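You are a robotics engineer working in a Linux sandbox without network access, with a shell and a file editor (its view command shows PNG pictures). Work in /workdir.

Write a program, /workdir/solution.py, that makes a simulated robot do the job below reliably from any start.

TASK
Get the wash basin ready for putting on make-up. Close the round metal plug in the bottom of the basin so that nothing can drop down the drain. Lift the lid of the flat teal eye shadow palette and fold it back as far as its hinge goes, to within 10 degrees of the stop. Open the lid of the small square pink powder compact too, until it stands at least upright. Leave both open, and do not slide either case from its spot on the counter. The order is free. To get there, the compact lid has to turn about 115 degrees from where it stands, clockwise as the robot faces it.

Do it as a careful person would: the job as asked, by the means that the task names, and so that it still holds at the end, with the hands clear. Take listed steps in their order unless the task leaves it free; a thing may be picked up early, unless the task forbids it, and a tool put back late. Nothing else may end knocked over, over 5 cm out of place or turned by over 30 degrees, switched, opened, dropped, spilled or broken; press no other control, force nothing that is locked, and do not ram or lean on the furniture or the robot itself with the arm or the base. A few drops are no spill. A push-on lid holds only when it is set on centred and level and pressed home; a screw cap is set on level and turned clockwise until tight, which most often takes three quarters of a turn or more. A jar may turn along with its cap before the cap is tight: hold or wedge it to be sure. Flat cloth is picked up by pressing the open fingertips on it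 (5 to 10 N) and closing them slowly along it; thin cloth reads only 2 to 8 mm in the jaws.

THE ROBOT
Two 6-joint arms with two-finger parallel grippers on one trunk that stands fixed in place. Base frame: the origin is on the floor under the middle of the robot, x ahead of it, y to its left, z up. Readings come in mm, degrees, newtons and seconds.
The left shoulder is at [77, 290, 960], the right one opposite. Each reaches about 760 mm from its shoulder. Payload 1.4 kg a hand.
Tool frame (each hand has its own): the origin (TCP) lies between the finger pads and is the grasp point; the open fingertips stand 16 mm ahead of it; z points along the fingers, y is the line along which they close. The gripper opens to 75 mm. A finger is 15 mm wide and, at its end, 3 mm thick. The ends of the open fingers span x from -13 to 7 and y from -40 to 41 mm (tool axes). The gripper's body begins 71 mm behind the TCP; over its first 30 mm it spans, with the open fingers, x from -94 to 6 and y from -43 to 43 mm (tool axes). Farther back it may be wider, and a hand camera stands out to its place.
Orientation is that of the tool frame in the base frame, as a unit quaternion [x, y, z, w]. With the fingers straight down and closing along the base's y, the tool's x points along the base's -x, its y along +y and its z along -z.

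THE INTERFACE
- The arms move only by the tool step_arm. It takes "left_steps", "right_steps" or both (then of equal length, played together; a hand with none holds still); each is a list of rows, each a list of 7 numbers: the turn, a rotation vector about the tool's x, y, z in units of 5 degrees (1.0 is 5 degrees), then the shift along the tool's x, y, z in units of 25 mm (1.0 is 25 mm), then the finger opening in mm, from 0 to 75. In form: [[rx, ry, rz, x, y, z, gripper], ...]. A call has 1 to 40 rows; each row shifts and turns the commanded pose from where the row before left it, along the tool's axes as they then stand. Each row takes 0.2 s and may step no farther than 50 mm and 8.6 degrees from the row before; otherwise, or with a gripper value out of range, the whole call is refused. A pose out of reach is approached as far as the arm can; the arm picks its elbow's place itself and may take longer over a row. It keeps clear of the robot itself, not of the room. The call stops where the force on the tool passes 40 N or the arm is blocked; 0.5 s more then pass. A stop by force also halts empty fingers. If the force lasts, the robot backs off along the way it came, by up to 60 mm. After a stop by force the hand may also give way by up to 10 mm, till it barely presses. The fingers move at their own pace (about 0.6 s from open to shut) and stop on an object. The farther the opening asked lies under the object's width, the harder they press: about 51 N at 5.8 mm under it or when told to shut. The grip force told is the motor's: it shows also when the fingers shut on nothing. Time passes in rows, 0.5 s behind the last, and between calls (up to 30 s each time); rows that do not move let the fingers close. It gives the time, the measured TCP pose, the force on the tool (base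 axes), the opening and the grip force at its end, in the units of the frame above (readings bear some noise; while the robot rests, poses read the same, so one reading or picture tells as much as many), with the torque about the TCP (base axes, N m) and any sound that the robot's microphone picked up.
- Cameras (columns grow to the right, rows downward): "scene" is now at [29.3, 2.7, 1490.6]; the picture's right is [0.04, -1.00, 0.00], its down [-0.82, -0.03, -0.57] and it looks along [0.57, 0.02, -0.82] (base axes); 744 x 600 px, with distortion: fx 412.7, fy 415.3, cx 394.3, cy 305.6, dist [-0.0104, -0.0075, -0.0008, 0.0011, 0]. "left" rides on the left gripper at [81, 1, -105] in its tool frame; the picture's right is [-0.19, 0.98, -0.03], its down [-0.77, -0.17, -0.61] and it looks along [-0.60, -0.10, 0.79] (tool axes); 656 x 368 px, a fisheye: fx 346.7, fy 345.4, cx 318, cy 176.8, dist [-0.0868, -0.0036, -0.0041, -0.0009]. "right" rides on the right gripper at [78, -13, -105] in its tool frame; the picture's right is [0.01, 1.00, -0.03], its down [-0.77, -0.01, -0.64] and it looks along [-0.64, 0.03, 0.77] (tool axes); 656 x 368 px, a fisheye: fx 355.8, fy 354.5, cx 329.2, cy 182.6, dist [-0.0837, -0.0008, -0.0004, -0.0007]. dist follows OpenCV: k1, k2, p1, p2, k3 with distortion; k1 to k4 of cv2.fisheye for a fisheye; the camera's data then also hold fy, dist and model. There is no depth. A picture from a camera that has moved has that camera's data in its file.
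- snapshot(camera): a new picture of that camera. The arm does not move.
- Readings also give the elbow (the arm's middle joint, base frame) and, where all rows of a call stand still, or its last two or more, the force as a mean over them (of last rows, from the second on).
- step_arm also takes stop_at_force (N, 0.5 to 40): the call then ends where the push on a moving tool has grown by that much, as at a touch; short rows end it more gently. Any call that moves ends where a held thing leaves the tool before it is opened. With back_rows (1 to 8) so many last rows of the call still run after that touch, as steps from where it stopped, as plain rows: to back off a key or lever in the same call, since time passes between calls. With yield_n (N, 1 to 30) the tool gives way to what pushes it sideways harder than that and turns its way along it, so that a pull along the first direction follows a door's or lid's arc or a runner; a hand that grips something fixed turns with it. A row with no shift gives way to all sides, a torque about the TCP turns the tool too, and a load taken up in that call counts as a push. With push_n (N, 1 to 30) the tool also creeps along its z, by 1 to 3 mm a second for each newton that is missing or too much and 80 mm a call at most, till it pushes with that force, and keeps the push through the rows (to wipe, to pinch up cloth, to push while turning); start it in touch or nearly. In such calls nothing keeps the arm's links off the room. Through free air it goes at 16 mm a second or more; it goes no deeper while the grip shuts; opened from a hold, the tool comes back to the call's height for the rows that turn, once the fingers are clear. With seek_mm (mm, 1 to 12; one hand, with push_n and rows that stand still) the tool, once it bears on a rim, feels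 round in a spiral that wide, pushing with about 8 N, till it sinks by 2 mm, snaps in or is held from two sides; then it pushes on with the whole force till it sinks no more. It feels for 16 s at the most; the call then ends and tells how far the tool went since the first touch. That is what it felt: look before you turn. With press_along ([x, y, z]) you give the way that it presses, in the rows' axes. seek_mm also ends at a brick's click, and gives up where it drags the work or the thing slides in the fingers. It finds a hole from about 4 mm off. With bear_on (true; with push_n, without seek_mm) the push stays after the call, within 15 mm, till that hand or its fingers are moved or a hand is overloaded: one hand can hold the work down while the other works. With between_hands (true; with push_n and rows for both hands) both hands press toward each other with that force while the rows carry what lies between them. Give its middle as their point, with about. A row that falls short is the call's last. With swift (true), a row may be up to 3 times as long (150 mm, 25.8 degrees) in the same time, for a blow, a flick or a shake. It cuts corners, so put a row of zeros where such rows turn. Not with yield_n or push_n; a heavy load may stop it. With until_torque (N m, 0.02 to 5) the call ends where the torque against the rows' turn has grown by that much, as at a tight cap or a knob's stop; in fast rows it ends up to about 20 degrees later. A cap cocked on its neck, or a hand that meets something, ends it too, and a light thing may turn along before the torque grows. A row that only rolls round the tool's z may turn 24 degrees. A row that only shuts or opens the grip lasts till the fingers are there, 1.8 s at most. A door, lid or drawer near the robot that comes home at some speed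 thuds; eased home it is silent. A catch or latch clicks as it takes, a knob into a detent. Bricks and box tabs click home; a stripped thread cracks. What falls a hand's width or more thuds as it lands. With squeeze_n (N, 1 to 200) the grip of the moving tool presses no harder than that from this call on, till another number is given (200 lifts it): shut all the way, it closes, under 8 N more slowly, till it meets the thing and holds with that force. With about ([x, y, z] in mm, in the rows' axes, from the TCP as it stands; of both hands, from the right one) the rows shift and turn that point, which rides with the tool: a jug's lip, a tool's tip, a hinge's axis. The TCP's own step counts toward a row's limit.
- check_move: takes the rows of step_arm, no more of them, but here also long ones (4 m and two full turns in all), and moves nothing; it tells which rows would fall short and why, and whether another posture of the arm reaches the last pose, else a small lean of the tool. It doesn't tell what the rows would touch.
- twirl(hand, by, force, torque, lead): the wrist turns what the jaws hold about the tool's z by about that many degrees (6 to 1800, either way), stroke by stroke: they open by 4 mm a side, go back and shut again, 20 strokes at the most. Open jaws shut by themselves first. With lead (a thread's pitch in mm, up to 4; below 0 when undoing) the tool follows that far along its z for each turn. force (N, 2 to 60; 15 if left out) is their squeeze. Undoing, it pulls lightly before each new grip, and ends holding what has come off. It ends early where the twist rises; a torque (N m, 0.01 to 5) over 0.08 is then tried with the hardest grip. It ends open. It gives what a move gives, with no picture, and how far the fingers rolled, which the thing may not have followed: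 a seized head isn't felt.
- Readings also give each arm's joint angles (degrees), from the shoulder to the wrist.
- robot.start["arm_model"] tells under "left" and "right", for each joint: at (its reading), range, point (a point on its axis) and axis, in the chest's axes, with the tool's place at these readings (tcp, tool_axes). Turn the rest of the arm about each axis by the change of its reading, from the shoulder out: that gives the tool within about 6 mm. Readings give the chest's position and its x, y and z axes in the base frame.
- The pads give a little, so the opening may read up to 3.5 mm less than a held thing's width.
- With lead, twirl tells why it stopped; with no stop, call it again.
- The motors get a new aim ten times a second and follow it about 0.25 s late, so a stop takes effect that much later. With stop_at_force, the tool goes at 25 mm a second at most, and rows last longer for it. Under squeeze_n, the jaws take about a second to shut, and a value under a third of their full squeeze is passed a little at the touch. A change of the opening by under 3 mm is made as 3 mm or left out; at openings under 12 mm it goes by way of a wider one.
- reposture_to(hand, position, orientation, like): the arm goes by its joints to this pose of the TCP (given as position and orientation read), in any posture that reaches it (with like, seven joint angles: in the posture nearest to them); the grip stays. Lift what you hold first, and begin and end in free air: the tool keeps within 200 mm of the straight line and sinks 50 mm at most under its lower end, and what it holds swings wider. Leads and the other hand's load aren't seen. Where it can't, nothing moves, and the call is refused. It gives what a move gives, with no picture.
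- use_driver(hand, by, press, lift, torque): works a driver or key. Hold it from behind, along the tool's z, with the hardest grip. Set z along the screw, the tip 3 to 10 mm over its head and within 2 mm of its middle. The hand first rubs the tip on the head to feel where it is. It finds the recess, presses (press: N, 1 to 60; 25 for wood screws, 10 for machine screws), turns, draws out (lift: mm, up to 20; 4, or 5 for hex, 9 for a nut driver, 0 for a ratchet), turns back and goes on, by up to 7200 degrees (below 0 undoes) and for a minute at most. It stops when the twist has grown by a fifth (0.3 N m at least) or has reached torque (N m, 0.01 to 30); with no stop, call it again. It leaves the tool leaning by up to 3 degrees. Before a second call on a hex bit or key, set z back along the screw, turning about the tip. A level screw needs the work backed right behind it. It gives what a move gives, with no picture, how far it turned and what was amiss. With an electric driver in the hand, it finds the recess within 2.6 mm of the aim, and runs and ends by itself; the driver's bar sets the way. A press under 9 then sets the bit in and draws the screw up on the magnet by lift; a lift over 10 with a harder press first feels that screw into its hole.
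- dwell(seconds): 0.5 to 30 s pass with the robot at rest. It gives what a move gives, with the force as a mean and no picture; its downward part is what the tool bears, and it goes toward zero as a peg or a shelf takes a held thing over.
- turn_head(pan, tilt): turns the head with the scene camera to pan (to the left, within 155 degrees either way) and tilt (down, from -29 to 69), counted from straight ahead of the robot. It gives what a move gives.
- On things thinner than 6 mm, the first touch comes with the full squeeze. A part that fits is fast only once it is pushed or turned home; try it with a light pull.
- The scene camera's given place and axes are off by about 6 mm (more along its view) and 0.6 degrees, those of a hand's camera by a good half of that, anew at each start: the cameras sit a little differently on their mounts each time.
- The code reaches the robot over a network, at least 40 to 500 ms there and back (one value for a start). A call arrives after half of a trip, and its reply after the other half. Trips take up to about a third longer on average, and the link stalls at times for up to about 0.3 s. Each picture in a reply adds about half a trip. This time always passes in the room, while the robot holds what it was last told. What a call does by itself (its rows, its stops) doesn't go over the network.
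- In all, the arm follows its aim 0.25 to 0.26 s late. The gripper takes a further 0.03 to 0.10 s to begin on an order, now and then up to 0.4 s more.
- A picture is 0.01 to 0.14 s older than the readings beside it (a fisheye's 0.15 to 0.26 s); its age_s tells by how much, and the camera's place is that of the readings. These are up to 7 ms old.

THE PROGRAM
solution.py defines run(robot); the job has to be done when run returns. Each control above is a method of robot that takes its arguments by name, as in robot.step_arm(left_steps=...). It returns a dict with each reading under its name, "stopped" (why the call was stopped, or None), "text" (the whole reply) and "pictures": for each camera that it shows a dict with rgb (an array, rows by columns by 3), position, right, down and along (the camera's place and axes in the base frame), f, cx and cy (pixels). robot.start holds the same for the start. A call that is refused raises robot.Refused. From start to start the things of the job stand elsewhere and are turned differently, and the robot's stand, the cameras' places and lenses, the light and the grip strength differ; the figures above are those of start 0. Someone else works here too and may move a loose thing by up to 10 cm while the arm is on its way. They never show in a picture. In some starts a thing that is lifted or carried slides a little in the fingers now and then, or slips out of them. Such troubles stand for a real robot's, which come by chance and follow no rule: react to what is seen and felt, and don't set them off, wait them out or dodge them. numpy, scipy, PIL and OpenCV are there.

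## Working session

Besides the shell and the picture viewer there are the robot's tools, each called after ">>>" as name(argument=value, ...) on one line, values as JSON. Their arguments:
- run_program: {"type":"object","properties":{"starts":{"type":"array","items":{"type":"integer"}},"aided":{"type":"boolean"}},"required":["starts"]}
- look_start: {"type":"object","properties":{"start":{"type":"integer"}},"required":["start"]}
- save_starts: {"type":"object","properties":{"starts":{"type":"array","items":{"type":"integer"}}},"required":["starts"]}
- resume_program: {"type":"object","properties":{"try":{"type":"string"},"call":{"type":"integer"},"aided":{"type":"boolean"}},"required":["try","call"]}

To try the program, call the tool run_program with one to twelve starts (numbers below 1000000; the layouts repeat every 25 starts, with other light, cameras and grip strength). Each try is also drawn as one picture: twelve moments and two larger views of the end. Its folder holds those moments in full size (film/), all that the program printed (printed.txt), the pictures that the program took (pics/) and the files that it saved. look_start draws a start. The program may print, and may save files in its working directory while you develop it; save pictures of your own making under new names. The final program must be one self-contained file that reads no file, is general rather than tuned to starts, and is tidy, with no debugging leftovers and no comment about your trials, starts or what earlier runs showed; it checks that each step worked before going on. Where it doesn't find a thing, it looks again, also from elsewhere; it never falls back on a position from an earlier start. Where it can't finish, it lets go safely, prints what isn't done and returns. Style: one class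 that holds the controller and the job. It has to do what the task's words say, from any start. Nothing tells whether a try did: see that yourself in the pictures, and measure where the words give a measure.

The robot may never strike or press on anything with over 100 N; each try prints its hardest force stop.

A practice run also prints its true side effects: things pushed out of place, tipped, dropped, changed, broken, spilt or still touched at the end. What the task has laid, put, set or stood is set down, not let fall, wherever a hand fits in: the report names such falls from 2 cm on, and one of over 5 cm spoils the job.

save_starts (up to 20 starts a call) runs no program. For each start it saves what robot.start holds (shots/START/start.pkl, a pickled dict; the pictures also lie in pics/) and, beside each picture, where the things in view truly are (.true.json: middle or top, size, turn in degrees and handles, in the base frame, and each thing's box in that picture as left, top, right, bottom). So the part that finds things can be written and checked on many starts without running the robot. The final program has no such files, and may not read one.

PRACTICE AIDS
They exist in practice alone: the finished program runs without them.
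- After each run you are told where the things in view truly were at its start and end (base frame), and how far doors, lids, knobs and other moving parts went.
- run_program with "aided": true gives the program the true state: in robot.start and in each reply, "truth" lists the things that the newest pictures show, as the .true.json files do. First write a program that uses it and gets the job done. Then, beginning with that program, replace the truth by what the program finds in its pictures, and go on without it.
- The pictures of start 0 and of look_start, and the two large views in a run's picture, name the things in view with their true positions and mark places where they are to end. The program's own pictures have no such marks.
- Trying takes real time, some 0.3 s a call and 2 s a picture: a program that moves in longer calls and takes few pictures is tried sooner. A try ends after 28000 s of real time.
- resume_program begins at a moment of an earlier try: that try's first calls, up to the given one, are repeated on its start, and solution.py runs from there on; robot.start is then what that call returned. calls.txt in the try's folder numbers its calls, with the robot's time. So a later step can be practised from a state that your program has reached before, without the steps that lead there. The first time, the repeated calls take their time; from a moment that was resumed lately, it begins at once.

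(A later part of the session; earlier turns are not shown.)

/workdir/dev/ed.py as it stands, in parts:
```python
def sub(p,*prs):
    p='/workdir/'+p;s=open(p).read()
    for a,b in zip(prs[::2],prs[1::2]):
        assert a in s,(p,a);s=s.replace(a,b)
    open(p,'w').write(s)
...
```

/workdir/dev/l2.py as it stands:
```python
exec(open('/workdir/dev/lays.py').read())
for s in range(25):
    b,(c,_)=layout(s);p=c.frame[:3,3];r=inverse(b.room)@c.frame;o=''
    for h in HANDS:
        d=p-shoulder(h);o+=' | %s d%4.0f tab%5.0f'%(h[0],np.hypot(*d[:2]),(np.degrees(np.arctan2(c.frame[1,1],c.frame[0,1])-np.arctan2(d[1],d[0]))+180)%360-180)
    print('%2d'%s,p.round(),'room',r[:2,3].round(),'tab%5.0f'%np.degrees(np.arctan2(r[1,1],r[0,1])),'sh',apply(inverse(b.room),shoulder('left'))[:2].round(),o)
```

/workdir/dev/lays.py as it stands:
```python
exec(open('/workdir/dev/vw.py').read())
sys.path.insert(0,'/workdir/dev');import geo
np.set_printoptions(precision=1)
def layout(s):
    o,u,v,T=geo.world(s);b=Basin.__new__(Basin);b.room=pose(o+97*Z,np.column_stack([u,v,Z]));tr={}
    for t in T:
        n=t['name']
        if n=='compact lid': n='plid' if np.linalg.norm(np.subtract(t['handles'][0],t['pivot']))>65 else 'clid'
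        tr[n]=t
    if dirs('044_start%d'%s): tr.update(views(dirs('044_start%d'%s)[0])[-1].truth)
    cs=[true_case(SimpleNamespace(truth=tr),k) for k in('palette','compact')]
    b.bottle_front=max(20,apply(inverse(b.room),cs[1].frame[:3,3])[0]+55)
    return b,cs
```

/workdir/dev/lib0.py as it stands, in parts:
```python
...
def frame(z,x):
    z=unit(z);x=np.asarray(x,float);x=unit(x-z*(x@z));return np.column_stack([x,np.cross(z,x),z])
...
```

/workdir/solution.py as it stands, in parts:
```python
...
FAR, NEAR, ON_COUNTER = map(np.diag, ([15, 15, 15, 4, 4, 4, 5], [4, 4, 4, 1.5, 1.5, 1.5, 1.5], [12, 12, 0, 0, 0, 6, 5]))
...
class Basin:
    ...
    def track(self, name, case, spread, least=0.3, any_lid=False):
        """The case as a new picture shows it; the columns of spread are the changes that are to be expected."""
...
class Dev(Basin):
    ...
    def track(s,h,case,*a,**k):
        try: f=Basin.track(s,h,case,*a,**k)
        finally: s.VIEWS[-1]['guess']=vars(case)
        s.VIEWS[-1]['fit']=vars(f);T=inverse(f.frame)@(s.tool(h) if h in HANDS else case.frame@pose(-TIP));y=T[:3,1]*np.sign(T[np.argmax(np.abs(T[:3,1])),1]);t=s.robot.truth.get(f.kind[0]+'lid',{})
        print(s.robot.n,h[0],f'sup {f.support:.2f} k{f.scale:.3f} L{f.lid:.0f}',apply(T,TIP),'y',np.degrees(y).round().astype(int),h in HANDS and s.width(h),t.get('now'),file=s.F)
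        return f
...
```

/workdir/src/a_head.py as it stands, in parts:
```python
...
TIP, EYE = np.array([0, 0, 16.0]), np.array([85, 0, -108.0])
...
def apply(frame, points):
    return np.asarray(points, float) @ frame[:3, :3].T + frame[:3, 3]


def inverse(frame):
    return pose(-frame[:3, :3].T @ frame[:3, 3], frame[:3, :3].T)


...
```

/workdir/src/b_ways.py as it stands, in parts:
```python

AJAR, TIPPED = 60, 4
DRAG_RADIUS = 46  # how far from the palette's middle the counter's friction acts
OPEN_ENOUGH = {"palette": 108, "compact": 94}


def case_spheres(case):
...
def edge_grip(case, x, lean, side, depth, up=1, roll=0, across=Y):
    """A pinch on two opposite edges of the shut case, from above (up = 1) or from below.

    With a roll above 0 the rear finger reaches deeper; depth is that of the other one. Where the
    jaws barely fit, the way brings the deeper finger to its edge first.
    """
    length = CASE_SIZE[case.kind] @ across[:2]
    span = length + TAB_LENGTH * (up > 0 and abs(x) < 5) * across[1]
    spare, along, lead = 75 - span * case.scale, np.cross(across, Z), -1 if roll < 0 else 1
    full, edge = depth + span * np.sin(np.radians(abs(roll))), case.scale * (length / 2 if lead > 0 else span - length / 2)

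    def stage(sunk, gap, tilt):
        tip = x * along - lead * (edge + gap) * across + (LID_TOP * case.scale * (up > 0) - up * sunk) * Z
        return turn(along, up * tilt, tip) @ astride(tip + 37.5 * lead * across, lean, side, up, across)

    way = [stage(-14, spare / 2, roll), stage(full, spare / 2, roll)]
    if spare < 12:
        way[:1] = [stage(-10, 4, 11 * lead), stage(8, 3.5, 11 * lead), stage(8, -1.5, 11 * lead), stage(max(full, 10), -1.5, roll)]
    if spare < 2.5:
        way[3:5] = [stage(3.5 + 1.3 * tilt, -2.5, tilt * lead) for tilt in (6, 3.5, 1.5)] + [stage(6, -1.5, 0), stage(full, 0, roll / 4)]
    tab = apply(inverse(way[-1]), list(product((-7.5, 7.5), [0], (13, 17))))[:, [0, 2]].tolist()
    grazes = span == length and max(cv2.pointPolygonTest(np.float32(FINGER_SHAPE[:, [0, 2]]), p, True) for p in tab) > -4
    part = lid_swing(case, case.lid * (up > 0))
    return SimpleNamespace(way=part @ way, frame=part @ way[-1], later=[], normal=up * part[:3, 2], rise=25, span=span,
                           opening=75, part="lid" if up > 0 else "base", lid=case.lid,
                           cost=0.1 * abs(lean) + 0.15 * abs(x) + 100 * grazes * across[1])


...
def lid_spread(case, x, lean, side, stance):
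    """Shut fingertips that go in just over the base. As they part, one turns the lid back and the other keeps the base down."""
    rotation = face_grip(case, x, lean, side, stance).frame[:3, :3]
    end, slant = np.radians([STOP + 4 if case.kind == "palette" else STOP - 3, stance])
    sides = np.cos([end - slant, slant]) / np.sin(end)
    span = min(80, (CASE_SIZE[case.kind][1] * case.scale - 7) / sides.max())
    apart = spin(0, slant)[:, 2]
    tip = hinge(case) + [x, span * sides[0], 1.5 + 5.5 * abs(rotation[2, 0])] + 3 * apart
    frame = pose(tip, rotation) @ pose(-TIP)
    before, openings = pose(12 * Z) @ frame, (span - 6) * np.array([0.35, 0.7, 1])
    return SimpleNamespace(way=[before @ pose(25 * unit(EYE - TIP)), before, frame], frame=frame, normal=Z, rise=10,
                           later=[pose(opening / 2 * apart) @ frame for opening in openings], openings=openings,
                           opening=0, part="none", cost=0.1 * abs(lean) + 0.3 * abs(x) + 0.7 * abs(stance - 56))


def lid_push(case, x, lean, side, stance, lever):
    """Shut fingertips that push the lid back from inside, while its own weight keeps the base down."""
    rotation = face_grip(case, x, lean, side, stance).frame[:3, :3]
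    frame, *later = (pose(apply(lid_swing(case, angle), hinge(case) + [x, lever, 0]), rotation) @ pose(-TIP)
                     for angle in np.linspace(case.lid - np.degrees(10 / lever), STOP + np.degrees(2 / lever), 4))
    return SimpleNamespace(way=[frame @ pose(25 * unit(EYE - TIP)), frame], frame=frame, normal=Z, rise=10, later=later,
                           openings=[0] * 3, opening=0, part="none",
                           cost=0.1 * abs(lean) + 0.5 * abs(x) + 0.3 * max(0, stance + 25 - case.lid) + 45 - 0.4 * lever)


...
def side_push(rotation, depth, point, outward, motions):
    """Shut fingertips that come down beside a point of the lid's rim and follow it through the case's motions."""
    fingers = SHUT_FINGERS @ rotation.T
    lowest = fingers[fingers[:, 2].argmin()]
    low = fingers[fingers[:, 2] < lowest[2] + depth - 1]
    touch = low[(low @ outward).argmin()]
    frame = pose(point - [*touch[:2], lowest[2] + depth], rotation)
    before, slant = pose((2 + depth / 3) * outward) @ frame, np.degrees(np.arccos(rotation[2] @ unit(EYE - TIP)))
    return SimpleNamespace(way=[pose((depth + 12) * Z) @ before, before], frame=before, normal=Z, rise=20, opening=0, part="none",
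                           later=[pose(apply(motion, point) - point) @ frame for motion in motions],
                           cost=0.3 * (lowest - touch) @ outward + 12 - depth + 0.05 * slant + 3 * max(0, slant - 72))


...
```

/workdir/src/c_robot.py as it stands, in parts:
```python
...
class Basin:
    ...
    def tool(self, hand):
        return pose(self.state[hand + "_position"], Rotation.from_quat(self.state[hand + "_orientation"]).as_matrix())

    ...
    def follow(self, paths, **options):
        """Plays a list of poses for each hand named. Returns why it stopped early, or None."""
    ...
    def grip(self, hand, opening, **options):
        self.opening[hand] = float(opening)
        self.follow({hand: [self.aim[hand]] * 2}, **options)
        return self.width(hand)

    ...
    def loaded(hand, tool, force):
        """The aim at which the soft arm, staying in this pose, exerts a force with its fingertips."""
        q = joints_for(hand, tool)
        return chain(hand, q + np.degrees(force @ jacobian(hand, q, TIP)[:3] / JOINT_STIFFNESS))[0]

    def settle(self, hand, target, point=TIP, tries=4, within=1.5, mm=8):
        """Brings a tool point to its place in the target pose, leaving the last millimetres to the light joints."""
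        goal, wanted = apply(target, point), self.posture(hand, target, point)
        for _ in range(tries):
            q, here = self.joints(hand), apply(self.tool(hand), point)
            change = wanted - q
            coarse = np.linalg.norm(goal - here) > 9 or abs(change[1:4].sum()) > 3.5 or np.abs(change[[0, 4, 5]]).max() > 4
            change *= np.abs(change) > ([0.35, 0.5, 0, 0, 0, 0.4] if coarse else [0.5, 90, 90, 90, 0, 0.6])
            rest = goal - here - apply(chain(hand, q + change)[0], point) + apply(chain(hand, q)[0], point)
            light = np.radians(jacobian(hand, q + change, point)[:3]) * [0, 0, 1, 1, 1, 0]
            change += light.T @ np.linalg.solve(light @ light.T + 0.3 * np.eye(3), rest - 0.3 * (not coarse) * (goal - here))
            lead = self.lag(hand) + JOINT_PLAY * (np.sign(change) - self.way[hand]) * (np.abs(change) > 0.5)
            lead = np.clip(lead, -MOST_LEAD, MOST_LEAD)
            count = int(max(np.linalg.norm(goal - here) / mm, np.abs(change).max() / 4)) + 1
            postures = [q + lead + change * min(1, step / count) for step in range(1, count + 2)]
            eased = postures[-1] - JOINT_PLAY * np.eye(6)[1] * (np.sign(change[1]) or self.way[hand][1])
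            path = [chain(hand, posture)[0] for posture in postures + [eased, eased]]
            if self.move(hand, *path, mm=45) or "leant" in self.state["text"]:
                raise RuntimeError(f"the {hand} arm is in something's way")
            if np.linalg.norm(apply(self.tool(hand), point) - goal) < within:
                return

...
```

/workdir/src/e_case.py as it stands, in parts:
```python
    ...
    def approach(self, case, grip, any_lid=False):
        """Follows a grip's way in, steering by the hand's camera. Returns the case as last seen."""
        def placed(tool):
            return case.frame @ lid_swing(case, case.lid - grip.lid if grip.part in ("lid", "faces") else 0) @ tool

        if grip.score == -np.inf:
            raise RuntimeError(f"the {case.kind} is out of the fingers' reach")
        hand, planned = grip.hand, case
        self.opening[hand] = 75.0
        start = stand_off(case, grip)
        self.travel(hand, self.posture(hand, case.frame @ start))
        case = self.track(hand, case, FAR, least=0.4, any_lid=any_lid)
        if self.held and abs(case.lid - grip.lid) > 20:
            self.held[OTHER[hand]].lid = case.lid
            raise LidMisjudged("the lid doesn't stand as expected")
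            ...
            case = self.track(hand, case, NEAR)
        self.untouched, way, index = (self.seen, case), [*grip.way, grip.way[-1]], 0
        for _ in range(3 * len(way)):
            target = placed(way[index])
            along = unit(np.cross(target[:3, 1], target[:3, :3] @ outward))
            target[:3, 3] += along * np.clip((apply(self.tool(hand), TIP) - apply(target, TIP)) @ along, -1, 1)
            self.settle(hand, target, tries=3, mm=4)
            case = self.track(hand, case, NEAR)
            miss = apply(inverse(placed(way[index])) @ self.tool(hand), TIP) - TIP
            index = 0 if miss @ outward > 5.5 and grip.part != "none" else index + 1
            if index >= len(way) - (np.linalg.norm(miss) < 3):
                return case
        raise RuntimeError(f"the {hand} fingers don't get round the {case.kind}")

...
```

```bash
cd /workdir; dev/tr 075_start4 all | tail -22; dev/tr 075_start23 all | tail -18; python dev/l2.py 2>/dev/null | head -30
```

```text
ROOM [ 0.7 12.6 -7. ] 0.0
MARK plug 17 9.0
20 l sup 0.62 k1.080 L0 [-34.3  47.7  90.3] y [50 22 18] 75.0 -0.0
GRIP [-60.2  -0.3  10.3] [ 86.6   0.  -50. ] -5.298036017014084
MARK grip 22 22.2
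24 l sup 0.92 k1.080 L0 [-127.8    8.2   63.3] y [-2 57  9] 75.0 -0.0
26 l sup 0.93 k1.080 L0 [-113.8   -9.8   62.5] y [ 0 56 11] 75.0 -0.0
28 l sup 0.59 k1.080 L0 [-83.7  -8.8  49.2] y [ 0 56 11] 75.0 -0.0
32 l sup 0.57 k1.080 L0 [-59.5  -5.6  43.5] y [ 0 56 11] 75.0 -0.0
34 l sup 0.85 k1.080 L0 [-60.3  -6.1  23.4] y [ 0 56 10] 75.0 -0.0
38 l sup 0.82 k1.080 L0 [-62.4  -2.9  26.2] y [ 0 56 11] 75.0 -0.0
42 l sup 0.83 k1.080 L0 [-62.1  -1.5  21.6] y [ 1 57  7] 75.0 -0.0
46 l sup 0.85 k1.080 L0 [-63.2  -1.1  22.1] y [-1 57  6] 75.0 -0.0
50 l sup 0.86 k1.080 L0 [-61.3  -0.9  23.7] y [ 1 57  2] 75.0 -0.0
54 l sup 0.82 k1.080 L0 [-61.4  -1.2  22.9] y [ 1 57  2] 75.0 -0.0
true -0 off [6. 7. 0.] yaw -1
56 l sup 0.83 k1.080 L0 [-61.5  -1.2  22.5] y [ 2 57  3] 75.0 -0.0
58 l sup 0.82 k1.080 L0 [-60.7  -0.3  20.4] y [ 1 57  3] 75.0 -0.0
74.4 74.0
62 l sup 0.79 k1.080 L0 [-61.2  -0.3  19.7] y [ 1 57  2] 74.0 0.0
64 l sup 0.61 k1.080 L0 [-63.   -1.4  19.4] y [-2 57  2] 74.0 0.0
true 0 off [-6.  6.  8.] yaw 0
75 l sup 0.99 k1.075 L0 [-87.    1.4  71.5] y [  0  56 -11] 75.0 -0.0
78 l sup 0.98 k1.075 L0 [-78.9   9.   67.9] y [  0  56 -11] 75.0 -0.0
80 l sup 0.99 k1.075 L0 [-49.6   8.2  51.6] y [  0  56 -11] 75.0 -0.0
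84 l sup 1.00 k1.075 L0 [-22.9   3.6  42.1] y [  0  56 -11] 75.0 -0.0
86 l sup 0.77 k1.075 L0 [-22.7   5.3  22.9] y [  0  56 -11] 75.0 -0.0
89 l sup 0.75 k1.075 L0 [-22.1   1.7  22.6] y [  0  56 -12] 75.0 -0.0
93 l sup 0.75 k1.075 L0 [-20.4   1.   19.7] y [ 1 57 -7] 75.0 -0.0
97 l sup 0.70 k1.075 L0 [-19.7   0.6  20.2] y [ 3 57 -6] 75.0 -0.0
101 l sup 0.73 k1.075 L0 [-19.7   0.7  19.5] y [ 2 57 -7] 75.0 -0.0
105 l sup 0.78 k1.075 L0 [-20.4   0.8  19.8] y [ 2 57 -8] 75.0 -0.0
true -0 off [1. 6. 0.] yaw -47
107 l sup 0.78 k1.075 L0 [-20.2   0.9  19.7] y [ 2 57 -8] 75.0 -0.0
109 l sup 0.75 k1.075 L0 [-20.3   0.9  19.4] y [ 2 57 -8] 75.0 -0.0
60.2 0.0
113 l sup 0.57 k1.075 L0 [-24.2  -8.6  24.7] y [-2 57  3] 0.0 -0.0
114 TEXT left hand out of reach, approached as far as the arm can: row 8 (row 8: the arm can't take that pose from this posture; short by 6.0 mm and 0.0 degree
115 l sup 0.96 k1.075 L0 [-26.3  -4.5  44. ] y [-2 57  4] 0.0 -0.0
true -0 off [2. 7. 1.] yaw -51
 0 [731. 101. 799.] room [-82. 251.] tab  168 sh [-658. -141.]  | l d 700 tab  134 | r d 782 tab   86
 1 [343. 608. 799.] room [-188.  251.] tab   38 sh [-456.  -71.]  | l d 418 tab  -13 | r d 951 tab  -38
 2 [591. 437. 809.] room [-79. 253.] tab  137 sh [-623.  169.]  | l d 548 tab  129 | r d 908 tab   89
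 3 [635. 243. 794.] room [-70. 273.] tab -169 sh [-648.  301.]  | l d 578 tab -166 | r d 791 tab  145
 4 [631. 307. 808.] room [-166.  263.] tab   99 sh [-595. -113.]  | l d 571 tab   58 | r d 833 tab   12
 5 [751. 192. 800.] room [-58. 265.] tab -145 sh [-636. -126.]  | l d 699 tab -179 | r d 848 tab  136
 6 [513. 607. 802.] room [-32. 264.] tab   86 sh [-470.  -66.]  | l d 547 tab   49 | r d1014 tab   20
 7 [650. 217. 790.] room [-160.  245.] tab  151 sh [-597. -163.]  | l d 596 tab  108 | r d 784 tab   59
 8 [683. 240. 805.] room [-82. 245.] tab  -26 sh [-605. -101.]  | l d 626 tab  -59 | r d 824 tab -105
 9 [729. 208. 799.] room [-167.  273.] tab   -4 sh [-660. -184.]  | l d 675 tab  -47 | r d 840 tab  -92
10 [701. 201. 805.] room [-142.  248.] tab  152 sh [-657. -152.]  | l d 649 tab  114 | r d 814 tab   68
11 [454. 684. 804.] room [-27. 277.] tab   68 sh [-440.  -87.]  | l d 550 tab   27 | r d1060 tab    3
12 [675. 276. 799.] room [-140.  249.] tab  -24 sh [-634. -119.]  | l d 615 tab  -61 | r d 843 tab -106
13 [680. 248. 802.] room [-150.  263.] tab   90 sh [-615. -154.]  | l d 622 tab   49 | r d 827 tab    2
14 [743. 237. 809.] room [-73. 274.] tab  116 sh [-615. -151.]  | l d 686 tab   78 | r d 869 tab   34
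15 [730. 193. 799.] room [-160.  272.] tab  104 sh [-689. -152.]  | l d 678 tab   66 | r d 832 tab   20
16 [758. 151. 808.] room [-22. 277.] tab   97 sh [-617. -114.]  | l d 714 tab   64 | r d 831 tab   19
17 [364. 652. 801.] room [-117.  265.] tab  150 sh [-432.  -78.]  | l d 465 tab  103 | r d 999 tab   80
18 [758. 135. 809.] room [ 25. 258.] tab   45 sh [-570. -140.]  | l d 717 tab   11 | r d 822 tab  -34
19 [673. 304. 794.] room [-186.  269.] tab  100 sh [-612. -176.]  | l d 613 tab   54 | r d 861 tab    9
20 [651. 222. 792.] room [-157.  268.] tab  130 sh [-611. -117.]  | l d 596 tab   90 | r d 789 tab   41
21 [491. 619. 798.] room [-90. 256.] tab   38 sh [-489. -106.]  | l d 536 tab   -5 | r d1015 tab  -33
22 [483. 661. 797.] room [-31. 280.] tab  101 sh [-440.  -98.]  | l d 556 tab   58 | r d1050 tab   32
23 [638. 289. 807.] room [-82. 242.] tab -158 sh [-661.  207.]  | l d 578 tab -161 | r d 825 tab  152
24 [766. 190. 805.] room [-28. 262.] tab   55 sh [-648.  -97.]  | l d 715 tab   25 | r d 859 tab  -19
```

```bash
cd /workdir; cat dev/ed.py; python - <<'P'
import sys; sys.path.insert(0,'dev')
from ed import *
sub('src/c_robot.py','''    def settle(self, hand, target''','''    def press_on(self, hand, force):
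        """Pushes with the fingertips for a moment. A hand that holds the work pushes back."""
        shares = np.r_[np.linspace(0, 1, 9), 1, 1, np.linspace(1, 0.15, 6)]
        self.follow({side: [self.loaded(side, self.aim[side], share * (force if side == hand else -force)) for share in shares]
                     for side in (hand, *self.held)})

    def settle(self, hand, target''')
sub('src/e_case.py','''        if grip.score == -np.inf:
            raise RuntimeError(f"the {case.kind} is out of the fingers' reach")''','''        def miss():
            return apply(inverse(placed(way[index])) @ self.tool(hand), TIP) - TIP

        if grip.score == -np.inf:
            raise RuntimeError(f"the {case.kind} is out of the fingers' reach")''',
'''            miss = apply(inverse(placed(way[index])) @ self.tool(hand), TIP) - TIP
            index = 0 if miss @ outward > 5.5 and grip.part != "none" else index + 1
            if index >= len(way) - (np.linalg.norm(miss) < 3):''','''            if grip.span * case.scale > TIGHT and index >= len(way) - 2 and miss() @ outward > 2.5:
                self.press_on(hand, case.frame[:3, :3] @ grip.normal * (-6 if self.held else -8))
                case = self.track(hand, case, NEAR)
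            index = 0 if grip.span and miss() @ outward > 5.5 else index + 1
            if index >= len(way) - (np.linalg.norm(miss()) < 3):''')
sub('src/b_ways.py','''    if spare < 2.5:
        way[3:5] = [stage(3.5 + 1.3 * tilt, -2.5, tilt * lead) for tilt in (6, 3.5, 1.5)] + [stage(6, -1.5, 0), stage(full, 0, roll / 4)]''',
'''    if span * case.scale > TIGHT:
        way[3:] = [stage(3.5 + 1.3 * tilt, -2.5, tilt * lead) for tilt in (6, 3.5, 1.5)] + [stage(6, -1.5, 0), stage(min(full, 9), 0, 0)]''',
'''opening=0, part="none", cost=0.1 * abs(lean) + 0.3''','''opening=0, span=0, part="none", cost=0.1 * abs(lean) + 0.3''',
'''openings=[0] * 3, opening=0, part="none",''','''openings=[0] * 3, opening=0, span=0, part="none",''',
'''rise=20, opening=0, part="none",
                           later=''','''rise=20, opening=0, span=0,
                           part="none", later=''')
sub('src/a_head.py','''


AJAR, TIPPED = 60, 4
''','''

AJAR, TIPPED = 60, 4
TIGHT = 73.2  # from this span on, the open jaws go over a case only when they are square to it
''')
P
src/mk j6; python -c "import ast;ast.parse(open('solution.py').read())"
```

```text
def sub(p,*prs):
    p='/workdir/'+p;s=open(p).read()
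    for a,b in zip(prs[::2],prs[1::2]):
        assert a in s,(p,a);s=s.replace(a,b)
    open(p,'w').write(s)
def cut(p,a,b,new):
    p='/workdir/'+p;s=open(p).read();i=s.index(a);j=s.index(b,i+1) if b else len(s);open(p,'w').write(s[:i]+new+s[j:])Traceback (most recent call last):
  File "<stdin>", line 32, in <module>
  File "/workdir/dev/ed.py", line 4, in sub
    assert a in s,(p,a);s=s.replace(a,b)
           ^^^^^^
AssertionError: ('/workdir/src/a_head.py', '\n\n\nAJAR, TIPPED = 60, 4\n')
```

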